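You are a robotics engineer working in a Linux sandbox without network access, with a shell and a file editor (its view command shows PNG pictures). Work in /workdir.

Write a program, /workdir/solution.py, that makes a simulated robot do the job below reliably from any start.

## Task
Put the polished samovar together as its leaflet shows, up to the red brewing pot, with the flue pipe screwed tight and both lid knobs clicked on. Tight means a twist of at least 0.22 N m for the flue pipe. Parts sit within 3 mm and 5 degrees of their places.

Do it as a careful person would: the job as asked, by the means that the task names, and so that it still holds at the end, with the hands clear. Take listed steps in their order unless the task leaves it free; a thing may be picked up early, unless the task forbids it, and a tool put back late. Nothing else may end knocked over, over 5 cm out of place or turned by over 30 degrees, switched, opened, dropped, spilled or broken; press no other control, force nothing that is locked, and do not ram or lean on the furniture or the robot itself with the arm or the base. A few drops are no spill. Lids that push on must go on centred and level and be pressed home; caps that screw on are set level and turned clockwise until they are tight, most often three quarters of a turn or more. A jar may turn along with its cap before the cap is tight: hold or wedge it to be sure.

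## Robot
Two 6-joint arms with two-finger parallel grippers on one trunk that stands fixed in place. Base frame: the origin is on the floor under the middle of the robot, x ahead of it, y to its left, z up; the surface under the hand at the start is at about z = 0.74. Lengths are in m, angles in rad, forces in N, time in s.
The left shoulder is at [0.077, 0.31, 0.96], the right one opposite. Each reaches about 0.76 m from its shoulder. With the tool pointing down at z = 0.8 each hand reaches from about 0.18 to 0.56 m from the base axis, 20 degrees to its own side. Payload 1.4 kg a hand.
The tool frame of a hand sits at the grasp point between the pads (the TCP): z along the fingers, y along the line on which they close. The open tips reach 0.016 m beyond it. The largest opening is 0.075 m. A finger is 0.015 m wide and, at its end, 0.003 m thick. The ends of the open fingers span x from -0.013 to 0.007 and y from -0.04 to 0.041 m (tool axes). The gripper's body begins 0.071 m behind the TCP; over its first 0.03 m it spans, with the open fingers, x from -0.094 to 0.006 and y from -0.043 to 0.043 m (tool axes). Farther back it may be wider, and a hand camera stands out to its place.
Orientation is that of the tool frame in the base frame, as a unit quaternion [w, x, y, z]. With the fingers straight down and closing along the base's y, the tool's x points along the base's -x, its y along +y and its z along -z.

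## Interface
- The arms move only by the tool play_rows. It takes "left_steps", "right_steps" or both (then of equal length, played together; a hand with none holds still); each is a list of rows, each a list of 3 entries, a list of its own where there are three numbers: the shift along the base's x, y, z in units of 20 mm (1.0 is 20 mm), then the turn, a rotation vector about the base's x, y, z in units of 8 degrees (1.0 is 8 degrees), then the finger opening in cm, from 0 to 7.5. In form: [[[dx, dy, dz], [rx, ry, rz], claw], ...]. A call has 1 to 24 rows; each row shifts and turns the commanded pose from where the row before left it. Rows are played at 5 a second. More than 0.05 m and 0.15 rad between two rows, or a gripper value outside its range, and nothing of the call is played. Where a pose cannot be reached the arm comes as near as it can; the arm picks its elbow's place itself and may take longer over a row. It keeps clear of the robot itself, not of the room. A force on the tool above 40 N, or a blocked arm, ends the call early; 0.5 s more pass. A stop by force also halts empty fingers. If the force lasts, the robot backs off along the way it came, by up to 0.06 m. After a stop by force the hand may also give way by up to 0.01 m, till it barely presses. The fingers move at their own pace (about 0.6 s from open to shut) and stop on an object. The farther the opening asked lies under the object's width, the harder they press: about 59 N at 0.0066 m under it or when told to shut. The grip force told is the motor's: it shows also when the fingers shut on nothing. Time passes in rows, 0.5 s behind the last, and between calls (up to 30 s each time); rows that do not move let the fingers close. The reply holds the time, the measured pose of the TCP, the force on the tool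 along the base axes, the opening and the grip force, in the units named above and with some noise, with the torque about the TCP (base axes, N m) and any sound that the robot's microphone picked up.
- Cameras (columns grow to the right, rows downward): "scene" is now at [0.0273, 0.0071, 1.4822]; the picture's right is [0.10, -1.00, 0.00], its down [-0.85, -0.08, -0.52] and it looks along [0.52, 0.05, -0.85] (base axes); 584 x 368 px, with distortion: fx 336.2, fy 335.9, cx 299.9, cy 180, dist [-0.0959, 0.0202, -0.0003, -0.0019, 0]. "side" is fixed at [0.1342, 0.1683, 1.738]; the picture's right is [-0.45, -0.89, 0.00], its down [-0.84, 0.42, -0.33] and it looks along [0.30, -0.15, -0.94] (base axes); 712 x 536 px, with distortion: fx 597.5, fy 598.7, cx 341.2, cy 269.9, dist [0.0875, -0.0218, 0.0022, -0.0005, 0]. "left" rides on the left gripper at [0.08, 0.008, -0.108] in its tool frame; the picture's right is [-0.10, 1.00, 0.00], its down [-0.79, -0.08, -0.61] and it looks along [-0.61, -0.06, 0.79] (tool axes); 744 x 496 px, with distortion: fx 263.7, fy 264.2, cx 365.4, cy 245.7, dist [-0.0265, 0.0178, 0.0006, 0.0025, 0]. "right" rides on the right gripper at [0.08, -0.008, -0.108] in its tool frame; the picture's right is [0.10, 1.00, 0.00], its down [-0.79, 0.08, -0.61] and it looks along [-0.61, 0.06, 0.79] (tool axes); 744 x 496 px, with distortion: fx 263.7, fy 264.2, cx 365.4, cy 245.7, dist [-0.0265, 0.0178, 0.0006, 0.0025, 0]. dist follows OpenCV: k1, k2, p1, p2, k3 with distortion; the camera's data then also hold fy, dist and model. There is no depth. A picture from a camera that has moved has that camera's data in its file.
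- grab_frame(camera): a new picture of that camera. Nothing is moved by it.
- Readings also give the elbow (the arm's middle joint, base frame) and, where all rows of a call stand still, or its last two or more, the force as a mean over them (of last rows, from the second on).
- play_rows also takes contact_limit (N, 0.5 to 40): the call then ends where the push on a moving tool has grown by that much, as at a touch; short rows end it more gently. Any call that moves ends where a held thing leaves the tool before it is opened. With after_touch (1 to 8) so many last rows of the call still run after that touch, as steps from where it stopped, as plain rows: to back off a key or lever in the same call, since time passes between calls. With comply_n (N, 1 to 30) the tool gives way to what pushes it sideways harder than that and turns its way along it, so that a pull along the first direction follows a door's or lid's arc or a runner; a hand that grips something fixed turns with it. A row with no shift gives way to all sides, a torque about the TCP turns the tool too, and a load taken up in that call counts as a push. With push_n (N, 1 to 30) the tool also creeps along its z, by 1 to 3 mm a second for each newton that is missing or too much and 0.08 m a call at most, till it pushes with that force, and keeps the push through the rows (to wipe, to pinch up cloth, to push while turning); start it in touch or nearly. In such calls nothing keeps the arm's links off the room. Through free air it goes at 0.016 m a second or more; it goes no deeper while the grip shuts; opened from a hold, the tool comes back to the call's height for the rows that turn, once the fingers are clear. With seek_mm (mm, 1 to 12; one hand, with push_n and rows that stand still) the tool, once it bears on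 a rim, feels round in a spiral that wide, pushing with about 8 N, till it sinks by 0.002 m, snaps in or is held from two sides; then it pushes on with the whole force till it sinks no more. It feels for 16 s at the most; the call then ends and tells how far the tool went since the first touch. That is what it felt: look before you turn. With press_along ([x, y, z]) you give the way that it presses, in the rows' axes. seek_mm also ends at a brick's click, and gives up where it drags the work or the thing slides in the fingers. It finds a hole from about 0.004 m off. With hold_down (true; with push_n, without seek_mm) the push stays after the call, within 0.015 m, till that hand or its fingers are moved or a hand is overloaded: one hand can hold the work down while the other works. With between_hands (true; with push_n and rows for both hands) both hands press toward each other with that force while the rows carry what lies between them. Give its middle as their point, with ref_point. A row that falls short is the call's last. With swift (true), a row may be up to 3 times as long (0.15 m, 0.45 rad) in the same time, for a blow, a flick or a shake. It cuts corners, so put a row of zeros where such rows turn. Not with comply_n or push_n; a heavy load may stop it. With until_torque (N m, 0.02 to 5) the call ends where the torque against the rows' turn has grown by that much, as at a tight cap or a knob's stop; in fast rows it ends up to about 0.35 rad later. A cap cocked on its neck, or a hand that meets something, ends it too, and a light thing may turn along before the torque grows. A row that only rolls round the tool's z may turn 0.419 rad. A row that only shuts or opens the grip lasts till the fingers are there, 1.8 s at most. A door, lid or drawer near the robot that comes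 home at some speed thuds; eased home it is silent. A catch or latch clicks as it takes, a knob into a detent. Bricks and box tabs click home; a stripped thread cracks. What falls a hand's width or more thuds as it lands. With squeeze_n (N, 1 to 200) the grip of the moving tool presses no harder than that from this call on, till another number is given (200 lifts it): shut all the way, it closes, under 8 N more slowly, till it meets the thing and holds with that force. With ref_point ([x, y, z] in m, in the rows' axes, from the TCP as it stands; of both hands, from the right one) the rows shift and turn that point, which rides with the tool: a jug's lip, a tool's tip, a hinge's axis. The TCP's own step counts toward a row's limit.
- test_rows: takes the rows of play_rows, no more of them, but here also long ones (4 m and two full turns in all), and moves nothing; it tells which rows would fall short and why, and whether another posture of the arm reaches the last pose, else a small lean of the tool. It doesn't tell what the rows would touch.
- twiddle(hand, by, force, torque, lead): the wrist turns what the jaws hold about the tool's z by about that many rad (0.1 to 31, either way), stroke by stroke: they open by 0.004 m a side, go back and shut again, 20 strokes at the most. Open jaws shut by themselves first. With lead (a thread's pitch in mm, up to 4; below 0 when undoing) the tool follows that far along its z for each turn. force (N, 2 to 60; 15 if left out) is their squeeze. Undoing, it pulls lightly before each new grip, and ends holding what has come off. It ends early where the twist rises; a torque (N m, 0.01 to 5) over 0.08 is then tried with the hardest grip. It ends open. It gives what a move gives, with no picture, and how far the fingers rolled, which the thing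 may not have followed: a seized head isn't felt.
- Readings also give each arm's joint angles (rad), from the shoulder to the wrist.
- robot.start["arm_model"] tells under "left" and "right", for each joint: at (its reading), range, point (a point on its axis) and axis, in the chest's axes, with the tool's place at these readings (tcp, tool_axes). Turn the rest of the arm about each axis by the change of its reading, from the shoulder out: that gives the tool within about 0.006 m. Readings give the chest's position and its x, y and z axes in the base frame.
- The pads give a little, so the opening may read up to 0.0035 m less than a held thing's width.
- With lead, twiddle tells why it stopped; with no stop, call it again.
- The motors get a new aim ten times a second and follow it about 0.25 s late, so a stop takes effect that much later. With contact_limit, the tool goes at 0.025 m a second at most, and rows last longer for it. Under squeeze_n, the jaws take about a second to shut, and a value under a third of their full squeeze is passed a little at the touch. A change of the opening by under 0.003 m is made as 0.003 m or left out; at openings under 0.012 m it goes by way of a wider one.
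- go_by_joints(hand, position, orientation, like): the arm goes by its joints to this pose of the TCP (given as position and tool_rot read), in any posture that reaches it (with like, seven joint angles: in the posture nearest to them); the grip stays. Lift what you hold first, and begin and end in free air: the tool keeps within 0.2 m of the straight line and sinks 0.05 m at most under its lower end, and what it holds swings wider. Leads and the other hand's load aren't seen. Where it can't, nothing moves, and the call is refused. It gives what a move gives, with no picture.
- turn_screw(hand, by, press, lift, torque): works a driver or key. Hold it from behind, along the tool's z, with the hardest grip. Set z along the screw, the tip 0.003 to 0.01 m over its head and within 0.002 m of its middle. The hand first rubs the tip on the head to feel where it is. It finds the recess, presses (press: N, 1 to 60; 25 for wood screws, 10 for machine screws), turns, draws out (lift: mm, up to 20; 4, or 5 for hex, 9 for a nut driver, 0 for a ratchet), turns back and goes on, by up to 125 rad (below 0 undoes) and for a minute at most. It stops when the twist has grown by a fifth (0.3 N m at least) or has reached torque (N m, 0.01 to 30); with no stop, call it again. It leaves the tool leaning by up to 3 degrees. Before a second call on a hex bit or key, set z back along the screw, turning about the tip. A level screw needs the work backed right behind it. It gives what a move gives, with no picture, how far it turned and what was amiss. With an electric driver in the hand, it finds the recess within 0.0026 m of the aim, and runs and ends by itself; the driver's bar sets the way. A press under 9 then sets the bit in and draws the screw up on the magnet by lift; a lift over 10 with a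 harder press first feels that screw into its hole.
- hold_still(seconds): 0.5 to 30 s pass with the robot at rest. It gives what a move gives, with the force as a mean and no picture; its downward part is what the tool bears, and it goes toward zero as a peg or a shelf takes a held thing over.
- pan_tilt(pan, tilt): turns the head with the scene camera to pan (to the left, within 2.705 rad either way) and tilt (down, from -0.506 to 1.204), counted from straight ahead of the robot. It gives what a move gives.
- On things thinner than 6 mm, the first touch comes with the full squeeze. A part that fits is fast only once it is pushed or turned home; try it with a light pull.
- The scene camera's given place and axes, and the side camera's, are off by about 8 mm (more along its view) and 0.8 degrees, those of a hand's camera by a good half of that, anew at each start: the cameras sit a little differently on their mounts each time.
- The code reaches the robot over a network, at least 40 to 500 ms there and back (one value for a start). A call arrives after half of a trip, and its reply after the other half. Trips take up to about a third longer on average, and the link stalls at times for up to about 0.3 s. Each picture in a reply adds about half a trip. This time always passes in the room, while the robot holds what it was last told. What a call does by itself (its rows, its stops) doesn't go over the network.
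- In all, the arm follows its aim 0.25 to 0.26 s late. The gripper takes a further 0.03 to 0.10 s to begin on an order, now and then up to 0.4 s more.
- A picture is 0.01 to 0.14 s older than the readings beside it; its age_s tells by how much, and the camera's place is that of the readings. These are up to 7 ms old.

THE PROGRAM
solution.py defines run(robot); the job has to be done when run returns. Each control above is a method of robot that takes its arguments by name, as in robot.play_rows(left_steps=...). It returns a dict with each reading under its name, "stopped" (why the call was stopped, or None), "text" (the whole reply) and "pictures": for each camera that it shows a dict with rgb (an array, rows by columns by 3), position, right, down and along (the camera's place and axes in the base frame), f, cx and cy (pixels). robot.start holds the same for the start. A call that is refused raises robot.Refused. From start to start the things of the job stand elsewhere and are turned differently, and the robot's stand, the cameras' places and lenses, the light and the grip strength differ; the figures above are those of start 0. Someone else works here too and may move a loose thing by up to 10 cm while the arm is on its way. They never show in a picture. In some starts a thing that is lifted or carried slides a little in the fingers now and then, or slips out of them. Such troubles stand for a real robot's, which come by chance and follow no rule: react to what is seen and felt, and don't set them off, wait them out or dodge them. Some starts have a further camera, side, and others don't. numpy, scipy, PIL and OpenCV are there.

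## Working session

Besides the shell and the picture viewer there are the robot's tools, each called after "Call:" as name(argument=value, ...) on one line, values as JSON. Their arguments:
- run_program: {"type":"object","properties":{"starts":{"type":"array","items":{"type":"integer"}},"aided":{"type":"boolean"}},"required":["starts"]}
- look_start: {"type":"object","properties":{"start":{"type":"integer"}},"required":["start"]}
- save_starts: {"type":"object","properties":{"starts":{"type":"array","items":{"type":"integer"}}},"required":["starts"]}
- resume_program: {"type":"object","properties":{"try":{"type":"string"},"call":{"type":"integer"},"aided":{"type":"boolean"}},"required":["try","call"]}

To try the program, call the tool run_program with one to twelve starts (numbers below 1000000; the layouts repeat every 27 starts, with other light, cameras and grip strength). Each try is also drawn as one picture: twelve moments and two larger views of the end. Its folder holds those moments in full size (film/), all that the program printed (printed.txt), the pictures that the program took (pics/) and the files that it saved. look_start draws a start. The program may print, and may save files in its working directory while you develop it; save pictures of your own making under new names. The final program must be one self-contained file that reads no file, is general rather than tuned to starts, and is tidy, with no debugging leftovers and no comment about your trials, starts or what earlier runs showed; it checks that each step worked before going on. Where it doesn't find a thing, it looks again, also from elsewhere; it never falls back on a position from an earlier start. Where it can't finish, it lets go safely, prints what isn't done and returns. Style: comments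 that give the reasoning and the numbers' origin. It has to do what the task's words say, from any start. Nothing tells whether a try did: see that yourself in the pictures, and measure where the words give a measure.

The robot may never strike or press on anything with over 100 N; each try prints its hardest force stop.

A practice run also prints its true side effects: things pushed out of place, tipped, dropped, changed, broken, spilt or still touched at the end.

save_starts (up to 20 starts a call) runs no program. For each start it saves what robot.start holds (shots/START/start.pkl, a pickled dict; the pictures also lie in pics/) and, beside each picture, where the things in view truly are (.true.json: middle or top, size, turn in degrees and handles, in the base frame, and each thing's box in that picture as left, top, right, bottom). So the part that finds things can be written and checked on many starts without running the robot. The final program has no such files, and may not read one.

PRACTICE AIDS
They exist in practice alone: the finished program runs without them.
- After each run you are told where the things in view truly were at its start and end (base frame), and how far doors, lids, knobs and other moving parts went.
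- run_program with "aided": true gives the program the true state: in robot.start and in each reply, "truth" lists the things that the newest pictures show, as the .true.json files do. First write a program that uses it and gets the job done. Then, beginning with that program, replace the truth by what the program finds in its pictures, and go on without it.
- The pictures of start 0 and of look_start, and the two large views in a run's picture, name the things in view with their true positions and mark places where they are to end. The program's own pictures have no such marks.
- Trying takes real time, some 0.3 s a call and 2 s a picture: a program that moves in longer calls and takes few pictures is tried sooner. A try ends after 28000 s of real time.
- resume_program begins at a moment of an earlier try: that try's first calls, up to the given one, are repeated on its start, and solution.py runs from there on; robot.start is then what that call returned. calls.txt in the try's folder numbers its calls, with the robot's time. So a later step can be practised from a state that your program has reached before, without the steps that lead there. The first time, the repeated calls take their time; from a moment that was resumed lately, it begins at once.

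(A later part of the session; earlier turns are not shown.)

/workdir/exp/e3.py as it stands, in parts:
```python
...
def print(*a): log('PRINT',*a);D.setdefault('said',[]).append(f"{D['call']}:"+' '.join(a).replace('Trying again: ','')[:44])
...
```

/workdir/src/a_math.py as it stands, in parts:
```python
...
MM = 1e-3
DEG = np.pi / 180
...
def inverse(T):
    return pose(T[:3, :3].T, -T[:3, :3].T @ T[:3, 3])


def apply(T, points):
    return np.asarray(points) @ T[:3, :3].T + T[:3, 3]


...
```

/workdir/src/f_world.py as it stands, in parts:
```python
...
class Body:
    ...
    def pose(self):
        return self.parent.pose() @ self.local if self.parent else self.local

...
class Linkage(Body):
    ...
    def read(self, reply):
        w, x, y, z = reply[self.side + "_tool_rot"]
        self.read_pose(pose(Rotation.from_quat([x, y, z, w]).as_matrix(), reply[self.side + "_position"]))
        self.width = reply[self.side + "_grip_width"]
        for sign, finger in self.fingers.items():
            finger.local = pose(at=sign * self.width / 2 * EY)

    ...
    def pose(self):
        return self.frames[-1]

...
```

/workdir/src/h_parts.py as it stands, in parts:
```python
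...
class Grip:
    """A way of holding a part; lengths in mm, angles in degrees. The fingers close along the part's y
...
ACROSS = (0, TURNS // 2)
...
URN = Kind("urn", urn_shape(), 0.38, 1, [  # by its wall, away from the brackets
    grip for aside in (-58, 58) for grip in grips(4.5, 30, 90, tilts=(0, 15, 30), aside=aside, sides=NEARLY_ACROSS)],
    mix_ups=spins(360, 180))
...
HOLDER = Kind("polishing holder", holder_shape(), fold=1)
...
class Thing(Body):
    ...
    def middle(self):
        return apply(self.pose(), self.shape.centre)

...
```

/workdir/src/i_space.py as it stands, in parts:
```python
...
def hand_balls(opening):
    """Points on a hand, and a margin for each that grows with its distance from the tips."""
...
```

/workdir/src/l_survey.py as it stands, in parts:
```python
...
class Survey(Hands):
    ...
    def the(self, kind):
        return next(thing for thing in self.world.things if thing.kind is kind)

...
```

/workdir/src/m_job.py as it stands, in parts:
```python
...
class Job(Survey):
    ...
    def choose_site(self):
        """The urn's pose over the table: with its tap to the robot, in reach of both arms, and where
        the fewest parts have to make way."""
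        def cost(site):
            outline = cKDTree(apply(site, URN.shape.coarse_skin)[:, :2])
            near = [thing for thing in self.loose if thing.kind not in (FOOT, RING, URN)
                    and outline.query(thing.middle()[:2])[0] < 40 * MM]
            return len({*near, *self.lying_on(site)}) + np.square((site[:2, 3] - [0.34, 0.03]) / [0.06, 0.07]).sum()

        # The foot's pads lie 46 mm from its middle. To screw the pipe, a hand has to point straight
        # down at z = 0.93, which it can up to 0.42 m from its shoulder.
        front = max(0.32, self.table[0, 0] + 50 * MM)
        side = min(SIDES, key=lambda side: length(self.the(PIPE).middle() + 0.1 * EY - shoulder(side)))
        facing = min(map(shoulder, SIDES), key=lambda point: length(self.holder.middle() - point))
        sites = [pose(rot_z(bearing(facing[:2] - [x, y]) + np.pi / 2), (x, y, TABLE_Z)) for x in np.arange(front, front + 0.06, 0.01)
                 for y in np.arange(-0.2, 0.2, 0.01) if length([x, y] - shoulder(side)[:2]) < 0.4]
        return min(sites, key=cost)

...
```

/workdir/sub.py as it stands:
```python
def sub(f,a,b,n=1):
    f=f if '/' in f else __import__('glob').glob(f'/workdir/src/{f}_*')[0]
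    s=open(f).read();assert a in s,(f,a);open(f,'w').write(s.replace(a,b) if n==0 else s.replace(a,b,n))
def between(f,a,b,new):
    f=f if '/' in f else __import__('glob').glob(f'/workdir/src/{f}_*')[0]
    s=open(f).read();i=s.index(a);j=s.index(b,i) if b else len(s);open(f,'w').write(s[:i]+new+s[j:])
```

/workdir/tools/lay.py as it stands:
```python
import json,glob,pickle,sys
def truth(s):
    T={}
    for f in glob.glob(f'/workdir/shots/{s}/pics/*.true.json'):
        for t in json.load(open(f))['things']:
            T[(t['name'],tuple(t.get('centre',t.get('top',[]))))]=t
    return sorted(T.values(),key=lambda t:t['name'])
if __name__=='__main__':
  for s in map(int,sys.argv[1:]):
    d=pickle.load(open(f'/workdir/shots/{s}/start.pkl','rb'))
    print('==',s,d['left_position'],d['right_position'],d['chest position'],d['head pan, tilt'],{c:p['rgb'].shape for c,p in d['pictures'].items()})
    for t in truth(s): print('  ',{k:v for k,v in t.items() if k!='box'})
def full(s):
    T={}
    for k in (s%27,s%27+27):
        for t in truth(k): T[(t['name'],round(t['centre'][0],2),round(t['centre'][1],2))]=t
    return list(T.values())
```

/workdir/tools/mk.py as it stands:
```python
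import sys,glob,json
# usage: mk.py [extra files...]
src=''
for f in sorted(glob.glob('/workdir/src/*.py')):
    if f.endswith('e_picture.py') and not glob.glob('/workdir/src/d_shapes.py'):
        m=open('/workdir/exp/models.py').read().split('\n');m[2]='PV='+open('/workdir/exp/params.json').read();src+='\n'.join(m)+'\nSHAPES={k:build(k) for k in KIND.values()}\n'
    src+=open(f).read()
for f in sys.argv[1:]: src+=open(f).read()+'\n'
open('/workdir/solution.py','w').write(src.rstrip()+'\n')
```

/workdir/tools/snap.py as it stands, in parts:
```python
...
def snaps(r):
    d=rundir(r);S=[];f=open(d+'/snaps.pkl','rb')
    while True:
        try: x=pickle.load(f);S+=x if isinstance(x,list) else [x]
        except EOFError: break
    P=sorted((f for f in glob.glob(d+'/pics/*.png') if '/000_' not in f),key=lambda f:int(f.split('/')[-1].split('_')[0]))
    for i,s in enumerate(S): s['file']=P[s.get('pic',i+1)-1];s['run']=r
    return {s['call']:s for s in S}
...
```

```bash
cd /workdir && export OMP_NUM_THREADS=1 && python - <<'E'
from sub import *
sub('m','self.holder.middle()','self.the(HOLDER).middle()')
E
python tools/mk.py exp/dev.py exp/e3.py && python tools/fake.py "[0]" && grep -E "VIEW|PRINT" tmp/fake/log.txt | tail -n +7; python tools/fake.py "range(1,27,2)" > tmp/o1.txt 2>&1 & python tools/fake.py "range(2,27,2)" > tmp/o2.txt 2>&1; wait; sort -n tmp/o1.txt tmp/o2.txt | cut -c1-300
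```

```text
0 cpu 36 sim 501 crown:l0 foot:l0 ring:l1 urn:l0 pipe:l4 pipe:l2 pipe:l1 handle:r4 handle:r4 ['Giving up: too many setbacks. Not fitted: th', 'no hand can take the tap key to its place']
[23 65s] VIEW crown right d 0.31 el 24 apart [78] cpu 0.6
[42 103s] VIEW foot right d 0.33 el 36 apart [75] cpu 0.3
[60 140s] VIEW ring right d 0.25 el 36 apart [43] cpu 0.3
[80 181s] VIEW urn right d 0.24 el 24 apart [85] cpu 0.1
[100 221s] VIEW pipe right d 0.40 el 50 apart [112] cpu 0.4
[119 267s] VIEW pipe right d 0.27 el 36 apart [117] cpu 0.1
[140 316s] VIEW pipe right d 0.33 el 36 apart [77] cpu 0.8
[190 417s] VIEW handle left d 0.25 el 36 apart [113] cpu 0.5
[209 457s] VIEW handle left d 0.31 el 50 apart [92] cpu 0.3
[218 475s] PRINT Trying again: no hand can take the tap key to its place
[220 478s] PRINT Trying again: no hand can take the tap key to its place
[222 482s] PRINT Trying again: no hand can take the tap key to its place
[223 483s] PRINT Trying again: no hand can take the tap key to its place
[224 485s] PRINT Trying again: no hand can take the tap key to its place
[225 486s] PRINT Trying again: no hand can take the tap key to its place
[226 487s] PRINT Trying again: no hand can take the tap key to its place
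[227 488s] PRINT Trying again: no hand can take the tap key to its place
[227 488s] PRINT Giving up: too many setbacks. Not fitted: the lid, the brewing pot, the crown, the brewing pot lid, the tap key, the lid knob, the lid knob.
Still running in the background as job /tmp/bash_jobs.1000/f644e799d2c4 (pid 5749).
```

```bash
cd /workdir && kill -- -$(cat /tmp/bash_jobs.1000/f644e799d2c4/pid); sort -n tmp/o1.txt tmp/o2.txt | cut -c1-170 | sed "s/'Giving up: too many setbacks. Not fitted: th', //" | head -8; grep -h "MOVE key" runs/01[25]*/log.txt; export OMP_NUM_THREADS=1; python - <<'E'
exec(open('/workdir/tools/off.py').read())
tree=cKDTree(URN.shape.skin)
for tilt in (-30,-15,0,12,24,34,41,47,52):
    out=[]
    for op in (4,8,12,16,20):
        h=hand_balls(op*MM);T=pose(at=np.array([0,-86,27.2])*MM)@Grip(tilt,4.5,34,28,sides=ACROSS).tools[0]
        out.append((tree.query(apply(T,h[:,:3]))[0]-h[:,3]).min()*1e3)
    print(tilt,np.array(out))
E
```

```text
1 cpu 43 sim 441 pipe:l1 foot:l0 ring:l1 urn:l0 pipe:l2 pipe:l1 handle:r4 handle:r4 ['no hand can take the tap key to its 
2 cpu 42 sim 517 crown:r0 foot:l0 ring:l1 urn:l0 pipe:l3 pipe:l2 pipe:l1 handle:r4 handle:r4 ['no hand can take the tap ke
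3 cpu 13 sim 493 key:r0 foot:l0 ring:l1 urn:l0 pipe:l4 pipe:l2 pipe:l1 handle:l5 ['no hand can get at the handle']
4 cpu 51 sim 478 ring:l1 foot:l0 ring:l1 urn:l1 pipe:l7 pipe:l1 handle:r4 handle:r4 ['no hand can take the tap key to its 
5 cpu 53 sim 498 crown:l0 foot:l0 ring:l1 urn:l1 urn:l0 pipe:l3 pipe:l1 handle:r4 handle:r4 ['no hand can take the tap key
6 cpu 22 sim 504 lid:l0 knob:l1 foot:l0 ring:l1 urn:l2 pipe:l1 pipe:l1 handle:r5 handle:r5 ['no hand can take the tap key 
7 cpu 50 sim 518 crown:l0 knob:r1 foot:l0 ring:l3 urn:l0 pipe:l7 pipe:l1 handle:r4 handle:r4 ['no hand can take the tap ke
8 cpu 34 sim 420 foot:l0 ring:l1 urn:l0 pipe:l2 pipe:l1 handle:r4 handle:r4 ['no hand can take the tap key to its place']
[510 806s] MOVE key right cost 2.9 tilt 0 w 31 from [ 534.3 -236.1] to [246.7  38.3 814. ]
[368 498s] MOVE key right cost 2.8 tilt 24 w 31 from [ 357. -394.] to [282.2 -35.2 814.1]
[392 529s] MOVE key left cost 4.3 tilt 52 w 5 from [656.9  37.3] to [417.7 412.7 740. ]
[422 572s] MOVE key left cost 2.2 tilt 0 w 31 from [417.8 413.4] to [281.4 -28.2 814.2]
[372 539s] MOVE key right cost 4.1 tilt 47 w 5 from [ 620.7 -153.9] to [388.7 266.4 740. ]
[397 582s] MOVE key left cost 2.3 tilt 0 w 31 from [390.6 267.7] to [281.3 -44.7 814.4]
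[385 523s] MOVE key right cost 3.9 tilt 41 w 31 from [ 656.3 -108.7] to [291.7 -33.6 814.2]
[433 580s] MOVE key left cost 3.1 tilt 0 w 5 from [292. -34.] to [370.8 188.  740. ]
[463 622s] MOVE key left cost 2.7 tilt 15 w 31 from [370.2 188.1] to [291.6 -33.6 814.3]
[350 546s] MOVE key left cost 6.2 tilt 0 w 31 from [ 296.1 -103.2] to [275.  -56.6 814.2]
-30 [ 0.1  0.1  0.1 -1.6 -0.8]
-15 [ 5.5  3.7 -0.4 -1.7 -2.1]
0 [ 3.   1.6 -1.4 -2.2 -2.2]
12 [ 1.2 -0.8 -2.8 -2.8 -2.2]
24 [ 2.3  0.8 -0.2 -1.  -2.1]
34 [ 2.5  0.6 -1.  -1.9 -2.5]
41 [ 3.4  1.8 -0.2 -2.2 -3.4]
47 [-1.1 -1.1 -1.1 -1.1 -1.7]
52 [ 1.4  1.4  1.3 -0.1  0.3]
```

```bash
cd /workdir && awk '/MOVE key/{c++} c==1' runs/015_start13/log.txt | cut -c1-230 | head -42; for s in 5 11 1; do awk '/MOVE key/{c++} /STATE 7/{c=0} c>=1' runs/015_start$s/log.txt | grep -E "opening|SITS|MOVE"; done; export OMP_NUM_THREADS=1; python - <<'E'
exec(open('/workdir/tools/off.py').read())
for r in ('15.13','15.5','15.11','15.1','12'):
    for c,F in snaps(r).items():
        for t in F['things']:
            if t[0]=='key' and t[3]=='arm': L=inverse(F['tool'])@t[1];print(r,c,'off-square %.0f'%(np.arccos(abs(L[1,0]))/DEG),'bow centre in tool',apply(L,[0,0,.0369])*1e3,end=' ; ')
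    print()
E
```

```text
[385 523s] MOVE key right cost 3.9 tilt 41 w 31 from [ 656.3 -108.7] to [291.7 -33.6 814.2]
[385 523s]   way r 2 [ 0.3  1.   1.   0.4 -0.1 -0.1]
[387 528s] look r key:0.60 cap:0.69  | key [ 656.3 -108.7  739.9] tilt 0.0 true [ 656. -108.] [740. 795.] 0
[388 529s]   glide r err [1.1 0.2 3.2] z 819.6 [5.1, 1.2, 0.2] L
[389 530s]   glide r err [-0.7  0.6  0. ] z 816.4 [1.2, 1.4, 0.4] L
[390 530s] look r holder:0.77 key:0.60 cap:0.67  | key [ 656.4 -108.6  739.9] tilt 0.0 true [ 656. -108.] [740. 795.] 0
[391 532s]   glide r err [-0.2 -0.2 -0.5] z 815.9 [-7.3, -2.0, 0.6] L
[392 532s] look r holder:0.79 key:0.59 cap:0.67  | key [ 656.4 -108.6  739.9] tilt 0.0 true [ 656. -108.] [740. 795.] 0
[393 534s]   glide r err [-1.1  0.8  0.7] z 783.4 [-1.5, 0.5, 1.2] L
[394 534s]   glide r err [ 2.8 -0.2  1.6] z 784.3 [1.0, -0.2, 0.1] L
[395 536s]   glide r err [-2.9 -1.5 -5. ] z 777.8 [-2.7, -1.4, -0.6] L
[399 540s]   opening 21.4 width 29.3 51.3
[400 542s]   glide r err [-3.  -0.5 -7.2] z 772.8 [0.6, 0.0, -1.9] 
[401 542s] look r holder:0.71 key:0.51 cap:0.67  | key [ 653.3 -109.9  772.1] tilt 0.2 true [ 654. -109.] [772. 827.] 1
[401 542s]   way r 3 [ 0.8 -0.1  2.4  0.2 -0.2 -0.2]
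[403 547s] look r urn:0.59 key:0.53 pipe:0.70 foot:0.72 handle:0.41 ring:0.61  | urn [350.1  29.3 786.9] tilt 0.1 true [330.   8.] [787. 899.] 0 | key [292.3 -33.8 855.9] tilt 2.4 true [292. -34.] [855. 911.] 2
[404 549s]   glide r err [ 1.3 -1.1 -0.5] z 837.8 [-0.2, 1.2, 0.7] L
[405 550s]   glide r err [ 1.2 -0.2  0.6] z 838.8 [1.8, 0.9, -0.2] L
[406 551s]   glide r err [0.1 0.4 0.3] z 838.5 [1.1, 0.3, 0.0] L
[407 551s] look r urn:0.63 key:0.49 lid:0.83 foot:0.69 handle:0.52  | urn [350.1  29.3 786.9] tilt 0.1 true [330.   8.] [787. 899.] 0 | key [291.4 -34.6 837.1] tilt 2.3 true [290. -36.] [837. 892.] 0
[408 552s]   glide r err [0.8 0.2 0.7] z 839.0 [1.6, 2.4, -0.2] L
[409 553s]   glide r err [-0.2 -0.6 -0.4] z 837.9 [1.7, 1.3, 0.9] L
[410 554s]   glide r err [-0.3 -0.5 -0.5] z 837.8 [-0.3, -2.6, -2.8] L
[411 555s]   glide r err [ 0.4 -0.7 -0. ] z 838.3 [2.6, 1.9, -1.2] L
[412 555s] look r urn:0.64 key:0.46 lid:0.78 foot:0.69 handle:0.59  | urn [350.1  29.3 786.9] tilt 0.1 true [330.   8.] [787. 899.] 0 | key [290.3 -34.7 836.7] tilt 0.2 true [289. -37.] [836. 892.] 2
[413 556s]   glide r err [-2.  -1.5 -2.8] z 835.5 [0.4, -0.1, -0.7] L
[414 557s]   glide r err [1.7 0.9 1.6] z 839.9 [1.7, 2.0, -2.3] L
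[415 558s]   glide r err [ 0.3 -1.2 -1.8] z 836.5 [-1.9, -1.4, 0.2] L
[416 559s]   glide r err [-0.7 -0.5 -0.8] z 837.5 [0.2, 0.9, -1.8] L
[417 559s] look r urn:0.62 key:0.44 lid:0.79 foot:0.69 handle:0.64  | urn [350.1  29.3 786.9] tilt 0.1 true [330.   8.] [787. 899.] 0 | key [290.5 -35.7 836.3] tilt 0.5 true [290. -38.] [836. 892.] 2
[418 561s]   glide r err [1.  1.1 2.2] z 840.5 [0.1, -1.8, -1.0] L
[419 562s]   glide r err [0.3 0.8 0.5] z 838.8 [-2.7, -1.3, 1.4] L
[420 562s]   glide r err [-0.7 -0.5 -1.1] z 837.2 [-0.3, -1.4, -0.7] L
[421 563s]   glide r err [-1.  -1.8 -0.9] z 837.4 [1.7, 1.1, -1.9] L
[422 563s] look r urn:0.64 key:0.44 lid:0.78 foot:0.71 handle:0.65  | urn [350.1  29.3 786.9] tilt 0.2 true [330.   8.] [787. 899.] 0 | key [289.8 -36.2 836.3] tilt 0.6 true [289. -38.] [836. 892.] 2
[423 566s]   glide r err [0.8 1.6 1.7] z 831.0 [0.6, -0.1, 1.9] 
[424 567s]   glide r err [0.7 1.2 1.3] z 825.3 [-0.3, 0.6, 0.3] 
[425 568s] STOPPED stopped in row 2 (right hand): the held thing left the tool; the commanded pose is now the measured one
[426 569s] PRINT trying again: stopped in row 2 (right hand): the held thing left the tool; the commanded pose is now the measured one
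[430 573s]   opening 48.0 width 47.5 0.1
[431 575s]   glide r err [-0.1  0.7 -0.2] z 899.8 [0.5, 0.8, -1.8] 
[431 575s]   way r 1 [-1.3 -0.1  1.8  1.2  0.   0. ]
[350 546s] MOVE key left cost 6.2 tilt 0 w 31 from [ 296.1 -103.2] to [275.  -56.6 814.2]
[364 577s]   opening 21.4 width 29.5 51.3
[422 645s]   opening 48.0 width 48.5 0.0
[424 647s] SITS key True [-2.1 -0.9  0.4 -1.1  2.  -0.2]
[392 529s] MOVE key left cost 4.3 tilt 52 w 5 from [656.9  37.3] to [417.7 412.7 740. ]
[409 556s]   opening 0.0 width 4.5 59.6
[420 570s]   opening 34.0 width 33.5 0.0
[422 572s] MOVE key left cost 2.2 tilt 0 w 31 from [417.8 413.4] to [281.4 -28.2 814.2]
[432 585s]   opening 21.4 width 29.1 57.4
[460 616s]   opening 48.0 width 48.2 0.0
[462 618s] SITS key True [-0.2 -0.3 -1.1 -0.3 -0.1  0.6]
[368 498s] MOVE key right cost 2.8 tilt 24 w 31 from [ 357. -394.] to [282.2 -35.2 814.1]
[377 512s]   opening 21.4 width 29.6 47.1
[398 537s]   opening 48.0 width 48.4 0.1
[400 539s] SITS key True [ 0.6  0.1 -0.9 -0.3  0.1 -0.3]
15.13 401 off-square 15 bow centre in tool [-7.3 -0.4  5.7] ; 15.13 403 off-square 17 bow centre in tool [-8.5 -0.4  6.9] ; 15.13 407 off-square 16 bow centre in tool [-9.   0.1  7.8] ; 15.13 412 off-square 16 bow centre in tool [-9.1  0.1  7.9] ; 15.13 417 off-square 15 bow centre in tool [-9.1  0.1  7.9] ; 15.13 422 off-square 15 bow centre in tool [-9.1  0.1  7.9] ; 15.13 450 off-square 89 bow centre in tool [ 4.3 -0.   8.3] ; 15.13 453 off-square 90 bow centre in tool [ 4.2 -0.1  8.3] ; 15.13 456 off-square 90 bow centre in tool [ 4.1 -0.1  8.3] ; 15.13 475 off-square 15 bow centre in tool [-1.1 -0.3  4.1] ; 15.13 478 off-square 16 bow centre in tool [-1.1 -0.3  4.1] ; 15.13 481 off-square 16 bow centre in tool [-1.  -0.3  4.1] ; 15.13 486 off-square 16 bow centre in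 tool [-1.  -0.3  4. ] ; 15.13 491 off-square 16 bow centre in tool [-1.  -0.3  4.1] ; 15.13 494 off-square 16 bow centre in tool [-1.  -0.3  4. ] ; 
15.5 366 off-square 1 bow centre in tool [-2.3 -0.4  4.4] ; 15.5 369 off-square 1 bow centre in tool [-2.3 -0.4  4.5] ; 15.5 373 off-square 1 bow centre in tool [-2.3 -0.4  4.5] ; 15.5 378 off-square 1 bow centre in tool [-2.3 -0.4  4.5] ; 15.5 383 off-square 1 bow centre in tool [-2.3 -0.4  4.5] ; 15.5 388 off-square 1 bow centre in tool [-2.3 -0.4  4.5] ; 15.5 393 off-square 1 bow centre in tool [-2.3 -0.4  4.5] ; 15.5 398 off-square 1 bow centre in tool [-2.3 -0.4  4.5] ; 15.5 403 off-square 1 bow centre in tool [-2.3 -0.4  4.6] ; 15.5 408 off-square 1 bow centre in tool [-2.3 -0.4  4.6] ; 15.5 412 off-square 1 bow centre in tool [-2.3 -0.5  4.6] ; 
15.11 411 off-square 90 bow centre in tool [1.2 0.1 8.1] ; 15.11 413 off-square 90 bow centre in tool [1.2 0.  8.1] ; 15.11 415 off-square 90 bow centre in tool [1.2 0.  8.2] ; 15.11 434 off-square 15 bow centre in tool [-1.8 -0.5  5.1] ; 15.11 437 off-square 15 bow centre in tool [-1.8 -0.5  5.1] ; 15.11 442 off-square 15 bow centre in tool [-1.8 -0.5  5.1] ; 15.11 447 off-square 15 bow centre in tool [-1.8 -0.5  5.1] ; 15.11 452 off-square 15 bow centre in tool [-1.8 -0.5  5.2] ; 
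15.1 379 off-square 1 bow centre in tool [-1.4 -0.3  6.2] ; 15.1 381 off-square 1 bow centre in tool [-1.4 -0.3  6.1] ; 15.1 386 off-square 1 bow centre in tool [-1.4 -0.3  6.1] ; 15.1 390 off-square 1 bow centre in tool [-1.3 -0.3  6. ] ; 
12 524 off-square 15 bow centre in tool [-1.1 -0.4  4.6] ; 12 527 off-square 15 bow centre in tool [-1.  -0.3  4.6] ; 12 531 off-square 15 bow centre in tool [-1.  -0.3  4.6] ; 12 534 off-square 15 bow centre in tool [-1.  -0.3  4.5] ; 12 545 off-square 16 bow centre in tool [ 0.5 -0.4  2.9] ; 
```

```bash
cd /workdir && wc -l src/*.py exp/dev.py exp/e3.py tools/*.py
```

```text
   115 src/a_math.py
   216 src/b_solid.py
   106 src/c_arm.py
   104 src/d_shapes.py
   198 src/e_picture.py
   279 src/f_world.py
   135 src/g_motion.py
   134 src/h_parts.py
   243 src/i_space.py
   130 src/j_a_search.py
   108 src/j_eyes.py
   204 src/k_work.py
    78 src/l_survey.py
   288 src/m_job.py
    81 exp/dev.py
    41 exp/e3.py
    39 tools/ba.py
    59 tools/ba2.py
    45 tools/fake.py
    27 tools/fs.py
    17 tools/lay.py
     9 tools/mk.py
    11 tools/mont.py
    19 tools/off.py
    18 tools/pres.py
     7 tools/pres2.py
    46 tools/snap.py
    76 tools/vis0.py
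  2833 total
```

```bash
cd /workdir && cat src/a_math.py src/b_solid.py src/c_arm.py
```

```text
import collections
import contextlib
import dataclasses
import functools
import itertools

import cv2
import numpy as np
from scipy.spatial import ConvexHull, cKDTree
from scipy.spatial.transform import Rotation

MM = 1e-3
DEG = np.pi / 180
TABLE_Z = 0.74
EX, EY, EZ = np.eye(3)


# ----------------------------------------------------------------------------
# Poses (4 x 4 matrices) and small changes of them ([shift, rotation vector])
# ----------------------------------------------------------------------------

def rot_x(a):
    c, s = np.cos(a), np.sin(a)
    return np.array([[1, 0, 0], [0, c, -s], [0, s, c]])


def rot_y(a):
    c, s = np.cos(a), np.sin(a)
    return np.array([[c, 0, s], [0, 1, 0], [-s, 0, c]])


def rot_z(a):
    c, s = np.cos(a), np.sin(a)
    return np.array([[c, -s, 0], [s, c, 0], [0, 0, 1]])


def rot_of(vector):
    return cv2.Rodrigues(np.array(vector, float))[0]


def vector_of(rot):
    return Rotation.from_matrix(rot).as_rotvec()


def pose(rot=np.eye(3), at=(0, 0, 0)):
    out = np.eye(4)
    out[:3, :3], out[:3, 3] = rot, at
    return out


def inverse(T):
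    return pose(T[:3, :3].T, -T[:3, :3].T @ T[:3, 3])


def apply(T, points):
    return np.asarray(points) @ T[:3, :3].T + T[:3, 3]


def shifted(T, by):
    return pose(T[:3, :3], T[:3, 3] + by)


def nudged(T, change):
    """T after a small change given in T's own axes."""
    return T @ pose(rot_of(change[3:]), change[:3])


def change_between(A, B):
    """The change that `nudged` needs to get from A to B."""
    D = inverse(A) @ B
    return np.concatenate([D[:3, 3], vector_of(D[:3, :3])])


def skew(v):
    return np.array([[0, -v[2], v[1]], [v[2], 0, -v[0]], [-v[1], v[0], 0]])


def adjoint(T):
    """Expresses a small change of the frame T as a change of the frame it is given in."""
    out = np.zeros((6, 6))
    out[:3, :3] = out[3:, 3:] = T[:3, :3]
    out[:3, 3:] = skew(T[:3, 3]) @ T[:3, :3]
    return out


def length(v):
    return np.sqrt(np.square(v).sum(-1))


def unit(v):
    v = np.asarray(v, float)
    return v / (length(v)[..., None] + 1e-12)


def angle_between(a, b):
    return np.arccos(np.clip(unit(a) @ unit(b), -1, 1))


def wrap(angle, period=2 * np.pi):
    return (angle + period / 2) % period - period / 2


def bearing(v):
    return np.arctan2(v[1], v[0])


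def swing(a, b):
    """The shortest rotation that takes direction a to direction b."""
    return rot_of(unit(np.cross(a, b)) * angle_between(a, b))


def ramp(x, zero, one):
    return np.clip((x - zero) / (one - zero), 0, 1)


# ----------------------------------------------------------------------------
# Solids. One description serves for seeing (edges, rays) and for clearance.
# ----------------------------------------------------------------------------

ROOM, TABLE, BRASS, STEEL, TIN, BLACK, RED, WOOD, HAND, WHITE = range(10)
FAR = 9.0
CREASE = np.cos(38 * DEG)  # faces that meet more sharply than this show a line


class Lathe:
    """A turned solid. `profile` is its closed (r, z) outline in mm, anticlockwise.
    A third entry in a corner names another finish for the face that begins there."""

    def __init__(self, finish, profile, at=(0, 0, 0), axis=EZ):
        self.frame = pose(swing(EZ, np.add(axis, 1e-9 * EX)), np.array(at) * MM)
        self.back = inverse(self.frame)
        self.corner = np.array([p[:2] for p in profile], float) * MM
        self.finish, self.finishes = finish, np.array([p[2] if len(p) > 2 else finish for p in profile])
        self.side = np.roll(self.corner, -1, 0) - self.corner
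        self.normal = unit(self.side[:, ::-1] * [1, -1])
        self.real = self.corner[:, 0] * 2 + self.side[:, 0] > 1e-6  # not the axis itself
        mid = (self.corner[:, 1].min() + self.corner[:, 1].max()) / 2
        self.centre = apply(self.frame, mid * EZ)
        self.radius = length(self.corner - [0, mid]).max()

    def _spun(self, rz, turn):
        r, z = np.broadcast_to(rz, (len(turn), 2)).T
        return np.column_stack([r * np.cos(turn), r * np.sin(turn), z])

    def hit(self, eye, rays):
        """Distance along each ray to the solid, and the finish there."""
        o, d = apply(self.back, eye), rays @ self.frame[:3, :3]
        (r0, z0), (dr, dz) = self.corner[self.real].T, self.side[self.real].T
        flat = np.abs(dz) < 1e-6
        dd, od = np.square(d[:, :2]).sum(1)[:, None], (d[:, :2] @ o[:2])[:, None]
        oo, up = o[:2] @ o[:2], d[:, 2:] + 1e-12
        # A face is the cone r = k0 + k1 * t along the ray, or a flat ring.
        slope = dr / np.where(flat, 1, dz)
        k0, k1 = r0 + slope * (o[2] - z0), slope * up
        a, b, c = dd - k1 * k1 + 1e-14, od - k0 * k1, oo - k0 * k0
        root = b * b - a * c
        t = (-b - np.sign(dz) * np.sqrt(np.abs(root))) / a  # the root at which the ray enters
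        along = np.where(root > 0, (o[2] + t * up - z0) / np.where(flat, 1, dz), -1)
        t[:, flat] = level = (z0[flat] - o[2]) / up
        along[:, flat] = (np.sqrt(np.abs(oo + level * (2 * od + level * dd))) - r0[flat]) / dr[flat]
        t[(along < 0) | (along > 1) | (t < 0)] = FAR
        return t.min(1), self.finishes[self.real][t.argmin(1)]

    def distance(self, points):
        """Signed distance, negative inside."""
        p = apply(self.back, points)
        (r0, z0), (dr, dz) = self.corner[self.real].T, self.side[self.real].T
        r, z = np.hypot(p[:, 0], p[:, 1])[:, None] - r0, p[:, 2:] - z0
        s = np.clip((r * dr + z * dz) / (dr * dr + dz * dz), 0, 1)
        crossed = ((z >= 0) != (z >= dz)) & (r < dr * z / (dz + 1e-12))
        return np.hypot(r - s * dr, z - s * dz).min(1) * (1 - 2 * (crossed.sum(1) % 2))

    def edges(self, eye, spacing):
        """Points and directions of the outlines and creases that face the eye."""
        o = apply(self.back, eye)
        reach, toward = np.hypot(o[0], o[1]) + 1e-9, bearing(o)
        # A face is turned to the eye where nr * reach * cos(turn - toward) > bound.
        nr = self.normal[:, 0]
        bound = ((self.corner - [0, o[2]]) * self.normal).sum(1)
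        points, ways = [np.zeros((0, 3))], [np.zeros((0, 3))]
        for i, corner in enumerate(self.corner):
            if corner[0] > 0:
                turn = np.linspace(0, 2 * np.pi, int(2 * np.pi * corner[0] / spacing) + 3, False)
                ahead = reach * np.cos(turn - toward)
                this, last = nr[i] * ahead > bound[i], nr[i - 1] * ahead > bound[i - 1]
                shows = (self.normal[i] @ self.normal[i - 1] < CREASE
                         or self.finishes[i] != self.finishes[i - 1])
                convex = self.normal[i - 1] @ self.side[i] < 0
                turn = turn[(this != last) & convex | this & last & shows]
                points.append(self._spun(corner, turn))
                ways.append(self._spun((1, 0), turn + np.pi / 2))
            if self.real[i] and abs(bound[i]) < abs(nr[i]) * reach:
                count = int(length(self.side[i]) / spacing + 0.5)
                steps = (np.arange(count)[:, None] + 0.5) / max(count, 1)
                for sign in (-1, 1):
                    turn = np.full(count, toward + sign * np.arccos(bound[i] / (nr[i] * reach)))
                    points.append(self._spun(corner + steps * self.side[i], turn))
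                    ways.append(self._spun(unit(self.side[i]), turn))
        return apply(self.frame, np.vstack(points)), np.vstack(ways) @ self.frame[:3, :3].T

    def surface(self, spacing):
        rings = [corner + s * side
                 for corner, side in zip(self.corner[self.real], self.side[self.real])
                 for s in np.linspace(0, 1, int(length(side) / spacing) + 1, False)]
        return apply(self.frame, np.vstack([
            self._spun(ring, np.linspace(0, 2 * np.pi, int(2 * np.pi * ring[0] / spacing) + 4, False))
            for ring in rings]))


class Hull:
    """The convex solid round some corners, given in mm."""

    def __init__(self, finish, corners):
        self.finish = finish
        corners = np.array(corners, float) * MM
        hull = ConvexHull(corners)
        planes = hull.equations
        self.planes = planes[np.unique(planes.round(6), axis=0, return_index=True)[1]]
        self.triangles = corners[hull.simplices]
        seams = [(i, j, *np.delete(hull.simplices[i], k))
                 for i, row in enumerate(hull.neighbors) for k, j in enumerate(row)
                 if i < j and planes[i, :3] @ planes[j, :3] < 0.99999]
        one, other, start, end = np.array(seams).T
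        self.one, self.other = planes[one], planes[other]
        self.start, self.side = corners[start], corners[end] - corners[start]
        self.centre = (corners.min(0) + corners.max(0)) / 2
        self.radius = length(corners - self.centre).max()

    def hit(self, eye, rays):
        rate = rays @ self.planes[:, :3].T + 1e-12
        t = -(self.planes @ np.append(eye, 1)) / rate
        enter, leave = np.where(rate < 0, t, -FAR).max(1), np.where(rate > 0, t, FAR).min(1)
        return np.where((enter < leave) & (enter > 0), enter, FAR), np.full(len(rays), self.finish)

    def distance(self, points):
        return np.maximum((points @ self.planes[:, :3].T + self.planes[:, 3]).max(1),
                          length(points - self.centre) - self.radius)

    def edges(self, eye, spacing):
        one, other = self.one @ np.append(eye, 1) > 0, self.other @ np.append(eye, 1) > 0
        sharp = (self.one * self.other)[:, :3].sum(1) < CREASE
        counts = (length(self.side) / spacing + 0.5).astype(int) * ((one != other) | one & sharp)
        seam = np.repeat(np.arange(len(counts)), counts)
        steps = (np.arange(len(seam)) - (counts.cumsum() - counts)[seam] + 0.5) / counts[seam]
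        return self.start[seam] + steps[:, None] * self.side[seam], unit(self.side[seam])

    def surface(self, spacing):
        points = []
        for corners in self.triangles:
            n = int(length(corners - np.roll(corners, 1, 0)).max() / spacing) + 1
            shares = [(i, j, n - i - j) for i in range(n + 1) for j in range(n + 1 - i)]
            points.append(np.array(shares) / n @ corners)
        return np.vstack(points)


def box(finish, xs, ys, zs):
    return Hull(finish, list(itertools.product(xs, ys, zs)))


def rod(finish, start, end, radius, end_radius=None):
    way = np.subtract(end, start)
    return Lathe(finish, [(0, 0), (radius, 0), (end_radius or radius, length(way)), (0, length(way))],
                 start, unit(way))


class Shape:
    """A rigid body made of solids. The `rough` ones only hide and obstruct: their edges are not used."""

    def __init__(self, *exact, rough=()):
        self.exact = exact
        self.solids = solids = (*exact, *rough)
        self.centre = max(solids, key=lambda s: s.radius).centre
        self.radius = max(length(s.centre - self.centre) + s.radius for s in solids)

    def skin(self):
        return thinned(np.vstack([s.surface(min(5 * MM, s.radius / 2) + s.radius / 50)
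                                  for s in self.solids]), 3 * MM)

    def coarse_skin(self):
        return thinned(self.skin, max(self.radius / 6, 4 * MM))

    def hit(self, eye, rays):
        t, finish = np.full(len(rays), FAR), np.full(len(rays), ROOM)
        for solid in self.solids:
            near = passing(eye, rays, solid.centre, solid.radius)
            if len(near):
                here, what = solid.hit(eye, rays[near])
                first = here < t[near]
                t[near[first]], finish[near[first]] = here[first], what[first]
        return t, finish

    def distance(self, points, within):
        """Signed distance of each point, exact only where it is under `within`."""
        out = np.full(len(points), FAR)
        for solid in self.solids:
            near = np.flatnonzero(length(points - solid.centre) < solid.radius + within)
            if len(near):
                out[near] = np.minimum(out[near], solid.distance(points[near]))
        return out

    def edges(self, eye, spacing):
        points, ways = zip(*(s.edges(eye, spacing) for s in self.exact))
        return np.vstack(points), np.vstack(ways)


def thinned(points, cell):
    return points[np.unique(np.floor(points / cell + 0.25).astype(int), axis=0, return_index=True)[1]]


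def passing(eye, rays, centre, radius):
    """Indices of the (unit) rays that meet a sphere."""
    gap = np.square(centre - eye).sum() - radius ** 2
    return np.flatnonzero(rays @ (centre - eye) > (np.sqrt(gap) if gap > 0 else -FAR))


def cast(eye, rays, placed):
    """First hit of each ray among (shape, pose) pairs: distance, finish, index of the pair."""
    t = np.clip((TABLE_Z - 2 * MM - eye[2]) / np.minimum(rays[:, 2], -1e-6), 0, FAR)
    finish, owner = np.where(t < 1.2, TABLE, ROOM), np.full(len(rays), -1)
    t[:] = FAR
    for k, (shape, T) in enumerate(placed):
        near = passing(eye, rays, apply(T, shape.centre), shape.radius)
        if len(near):
            here, what = shape.hit(apply(inverse(T), eye), rays[near] @ T[:3, :3])
            first = here < t[near]
            t[near[first]], finish[near[first]], owner[near[first]] = here[first], what[first], k
    return t, finish, owner


# ----------------------------------------------------------------------------
# The arms' geometry (from robot.start["arm_model"], with all joints at zero)
# ----------------------------------------------------------------------------

SIDES = {"left": 1, "right": -1}
UPPER_ARM, FOREARM, WRIST = 0.264, np.array([-0.06, 0, 0.245]), 0.074
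TOOL = np.array([0.044, 0, 0.1663])  # from where the last two axes cross to the TCP
LINKS = [0.02 * EX, UPPER_ARM * EZ, FOREARM, WRIST * EZ, 0 * EZ, TOOL]
JOINTS = [(rot_z, 2), (rot_y, 1), (rot_y, 1), (rot_y, 1), (rot_x, 0), (rot_z, 2)]
# The first joint is kept to the front, the second off the trunk's plate, and the elbow short of
# straight (0.24), where it would flip.
JOINT_LOW = np.array([-1.75, -1.536, 0.50, -1.536, -1.536, -2.059])
JOINT_HIGH = np.array([1.75, 1.62, 2.75, 1.536, 1.536, 2.059])
DOWN = np.diag([-1.0, 1.0, -1.0])


def shoulder(side):
    return np.array([0.06, 0.3 * SIDES[side], 0.96])


def joints_read(side, reply):
    """The six moving joints, with the same signs for both arms."""
    j, s = reply[side + "_joint angles"], -SIDES[side]
    return np.array([s * j[0], j[1], j[3], j[4], s * (j[5] - np.pi / 2), s * j[6]])


def chain(side, q):
    """The frames behind the six joints, then the tool's."""
    rot, at, frames = np.eye(3), shoulder(side), []
    for (turn, _), angle, link in zip(JOINTS, q, LINKS):
        rot = rot @ turn(angle)
        frames.append(pose(rot, at))
        at = at + rot @ link
    return frames + [pose(rot, at)]


def forward(side, q):
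    return chain(side, q)[-1]


def jacobian(frames):
    """Change of the tool, in its own axes, for each rad of each joint."""
    axes = np.array([T[:3, k] for T, (_, k) in zip(frames, JOINTS)])
    levers = frames[-1][:3, 3] - np.array(frames)[:-1, :3, 3]
    rot = frames[-1][:3, :3]
    return np.hstack([np.cross(axes, levers) @ rot, axes @ rot]).T


def joints_for(side, T):
    """The elbow-up posture that puts the tool at T; out of range where there is none."""
    x, y, z = T[:3, 3] - T[:3, :3] @ TOOL - shoulder(side)
    heading = np.arctan2(y, x)
    rot = rot_z(-heading) @ T[:3, :3]
    pitch = (np.arctan2(rot[0, 2], rot[2, 2]) + 1) % (2 * np.pi) - 1
    out, up = np.hypot(x, y) - 0.02 - WRIST * np.sin(pitch), z - WRIST * np.cos(pitch)
    fore = np.hypot(FOREARM[0], FOREARM[2])
    cos = (out * out + up * up - UPPER_ARM ** 2 - fore ** 2) / (2 * UPPER_ARM * fore)
    bend = np.arccos(max(cos, -1)) if cos < 1 else 1 - cos
    lift = np.arctan2(out, up) - np.arctan2(fore * np.sin(bend), UPPER_ARM + fore * np.cos(bend))
    elbow = bend - np.arctan2(FOREARM[0], FOREARM[2])
    return np.array([heading, lift, elbow, pitch - lift - elbow,
                     np.arctan2(-rot[1, 2], np.hypot(rot[1, 0], rot[1, 1])),
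                     np.arctan2(rot[1, 0], rot[1, 1])])


def slack(q):
    """How far the nearest joint is from the end of its range."""
    return min((q - JOINT_LOW).min(), (JOINT_HIGH - q).min())


def gravity_torques(frames, load):
    """N m on each joint from rough link masses, and from `load` kg at the TCP."""
    at = np.array(frames)[:, :3, 3]
    weights = [(1, 1.2, (at[1] + at[2]) / 2), (2, 1.0, (at[2] + at[3]) / 2), (3, 0.8, at[4]),
               (5, 0.9, apply(frames[6], [-0.044, 0, -0.11])), (5, load, at[6])]
    torques = np.zeros(6)
    for link, kg, centre in weights:
        for j in range(1, link + 1):
            axis, lever = frames[j][:3, JOINTS[j][1]], centre - at[j]
            torques[j] += 9.81 * kg * (lever[0] * axis[1] - lever[1] * axis[0])
    return torques


def _finger(sign):
    """A finger in the tool's frame (mm), with its pad at y = 0; measured in the hand cameras."""
    def level(z, front, back, inner, outer):
        return [(x, sign * y, z) for x in (front, back) for y in (inner, outer)]
    tip, bend, root = (level(15.4, 6.4, -5, 0, 3), level(-6.2, 6.4, -23.4, 0.2, 6.3),
                       level(-40, 7.2, -55.3, 2.8, 17.7))
    base = [Hull(HAND, level(-39, 8, -56, 2, 19) + level(-52, 9, -94, 2, 24) + level(-62, 9, -94, 2, 24))]
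    slide = box(HAND, (-14, 9), (-48, 24), (-71, -55)) if sign > 0 else box(HAND, (-94, -74), (-24, 48), (-71, -55))
    return Shape(Hull(HAND, tip + bend), Hull(HAND, bend + root), rough=base + [slide])


FINGERS = {sign: _finger(sign) for sign in (-1, 1)}
PALM = Shape(rough=[box(HAND, (-95, 7), (-50, 50), (-87, -64)), rod(HAND, (-44, 0, -87), (-44, 0, -186), 30),
                    box(HAND, (-92, -72), (-22, 22), (-105, -87))])
CAMERA_STALK = Shape(rough=[rod(HAND, (-16, 0, -116), (72, 0, -116), 12), box(HAND, (70, 104), (-22, 22), (-134, -99))])
# The links in their joints' frames, as (joint, from, to, radius) in mm.
LIMBS = [(0, (0, 0, -60), (20, 0, 0), 55), (1, (0, 0, 0), (0, 0, 264), 50), (2, (0, 0, 0), (-60, 0, 60), 50),
         (2, (-60, 0, 60), (-60, 0, 245), 40), (3, (0, 0, -10), (0, 0, 45), 48), (3, (-80, 0, 74), (-35, 0, 74), 38)]
LIMB_SHAPES = [(j, Shape(rough=[rod(HAND, a - 0.6 * r * unit(np.subtract(b, a)),
                                    b + 0.6 * r * unit(np.subtract(b, a)), r)])) for j, a, b, r in LIMBS]
TRUNK = Shape(rough=[box(HAND, (-80, 166), (-415, 415), (862, 895)), rod(HAND, (-40, 0, 895), (-40, 0, 1400), 45)])
```

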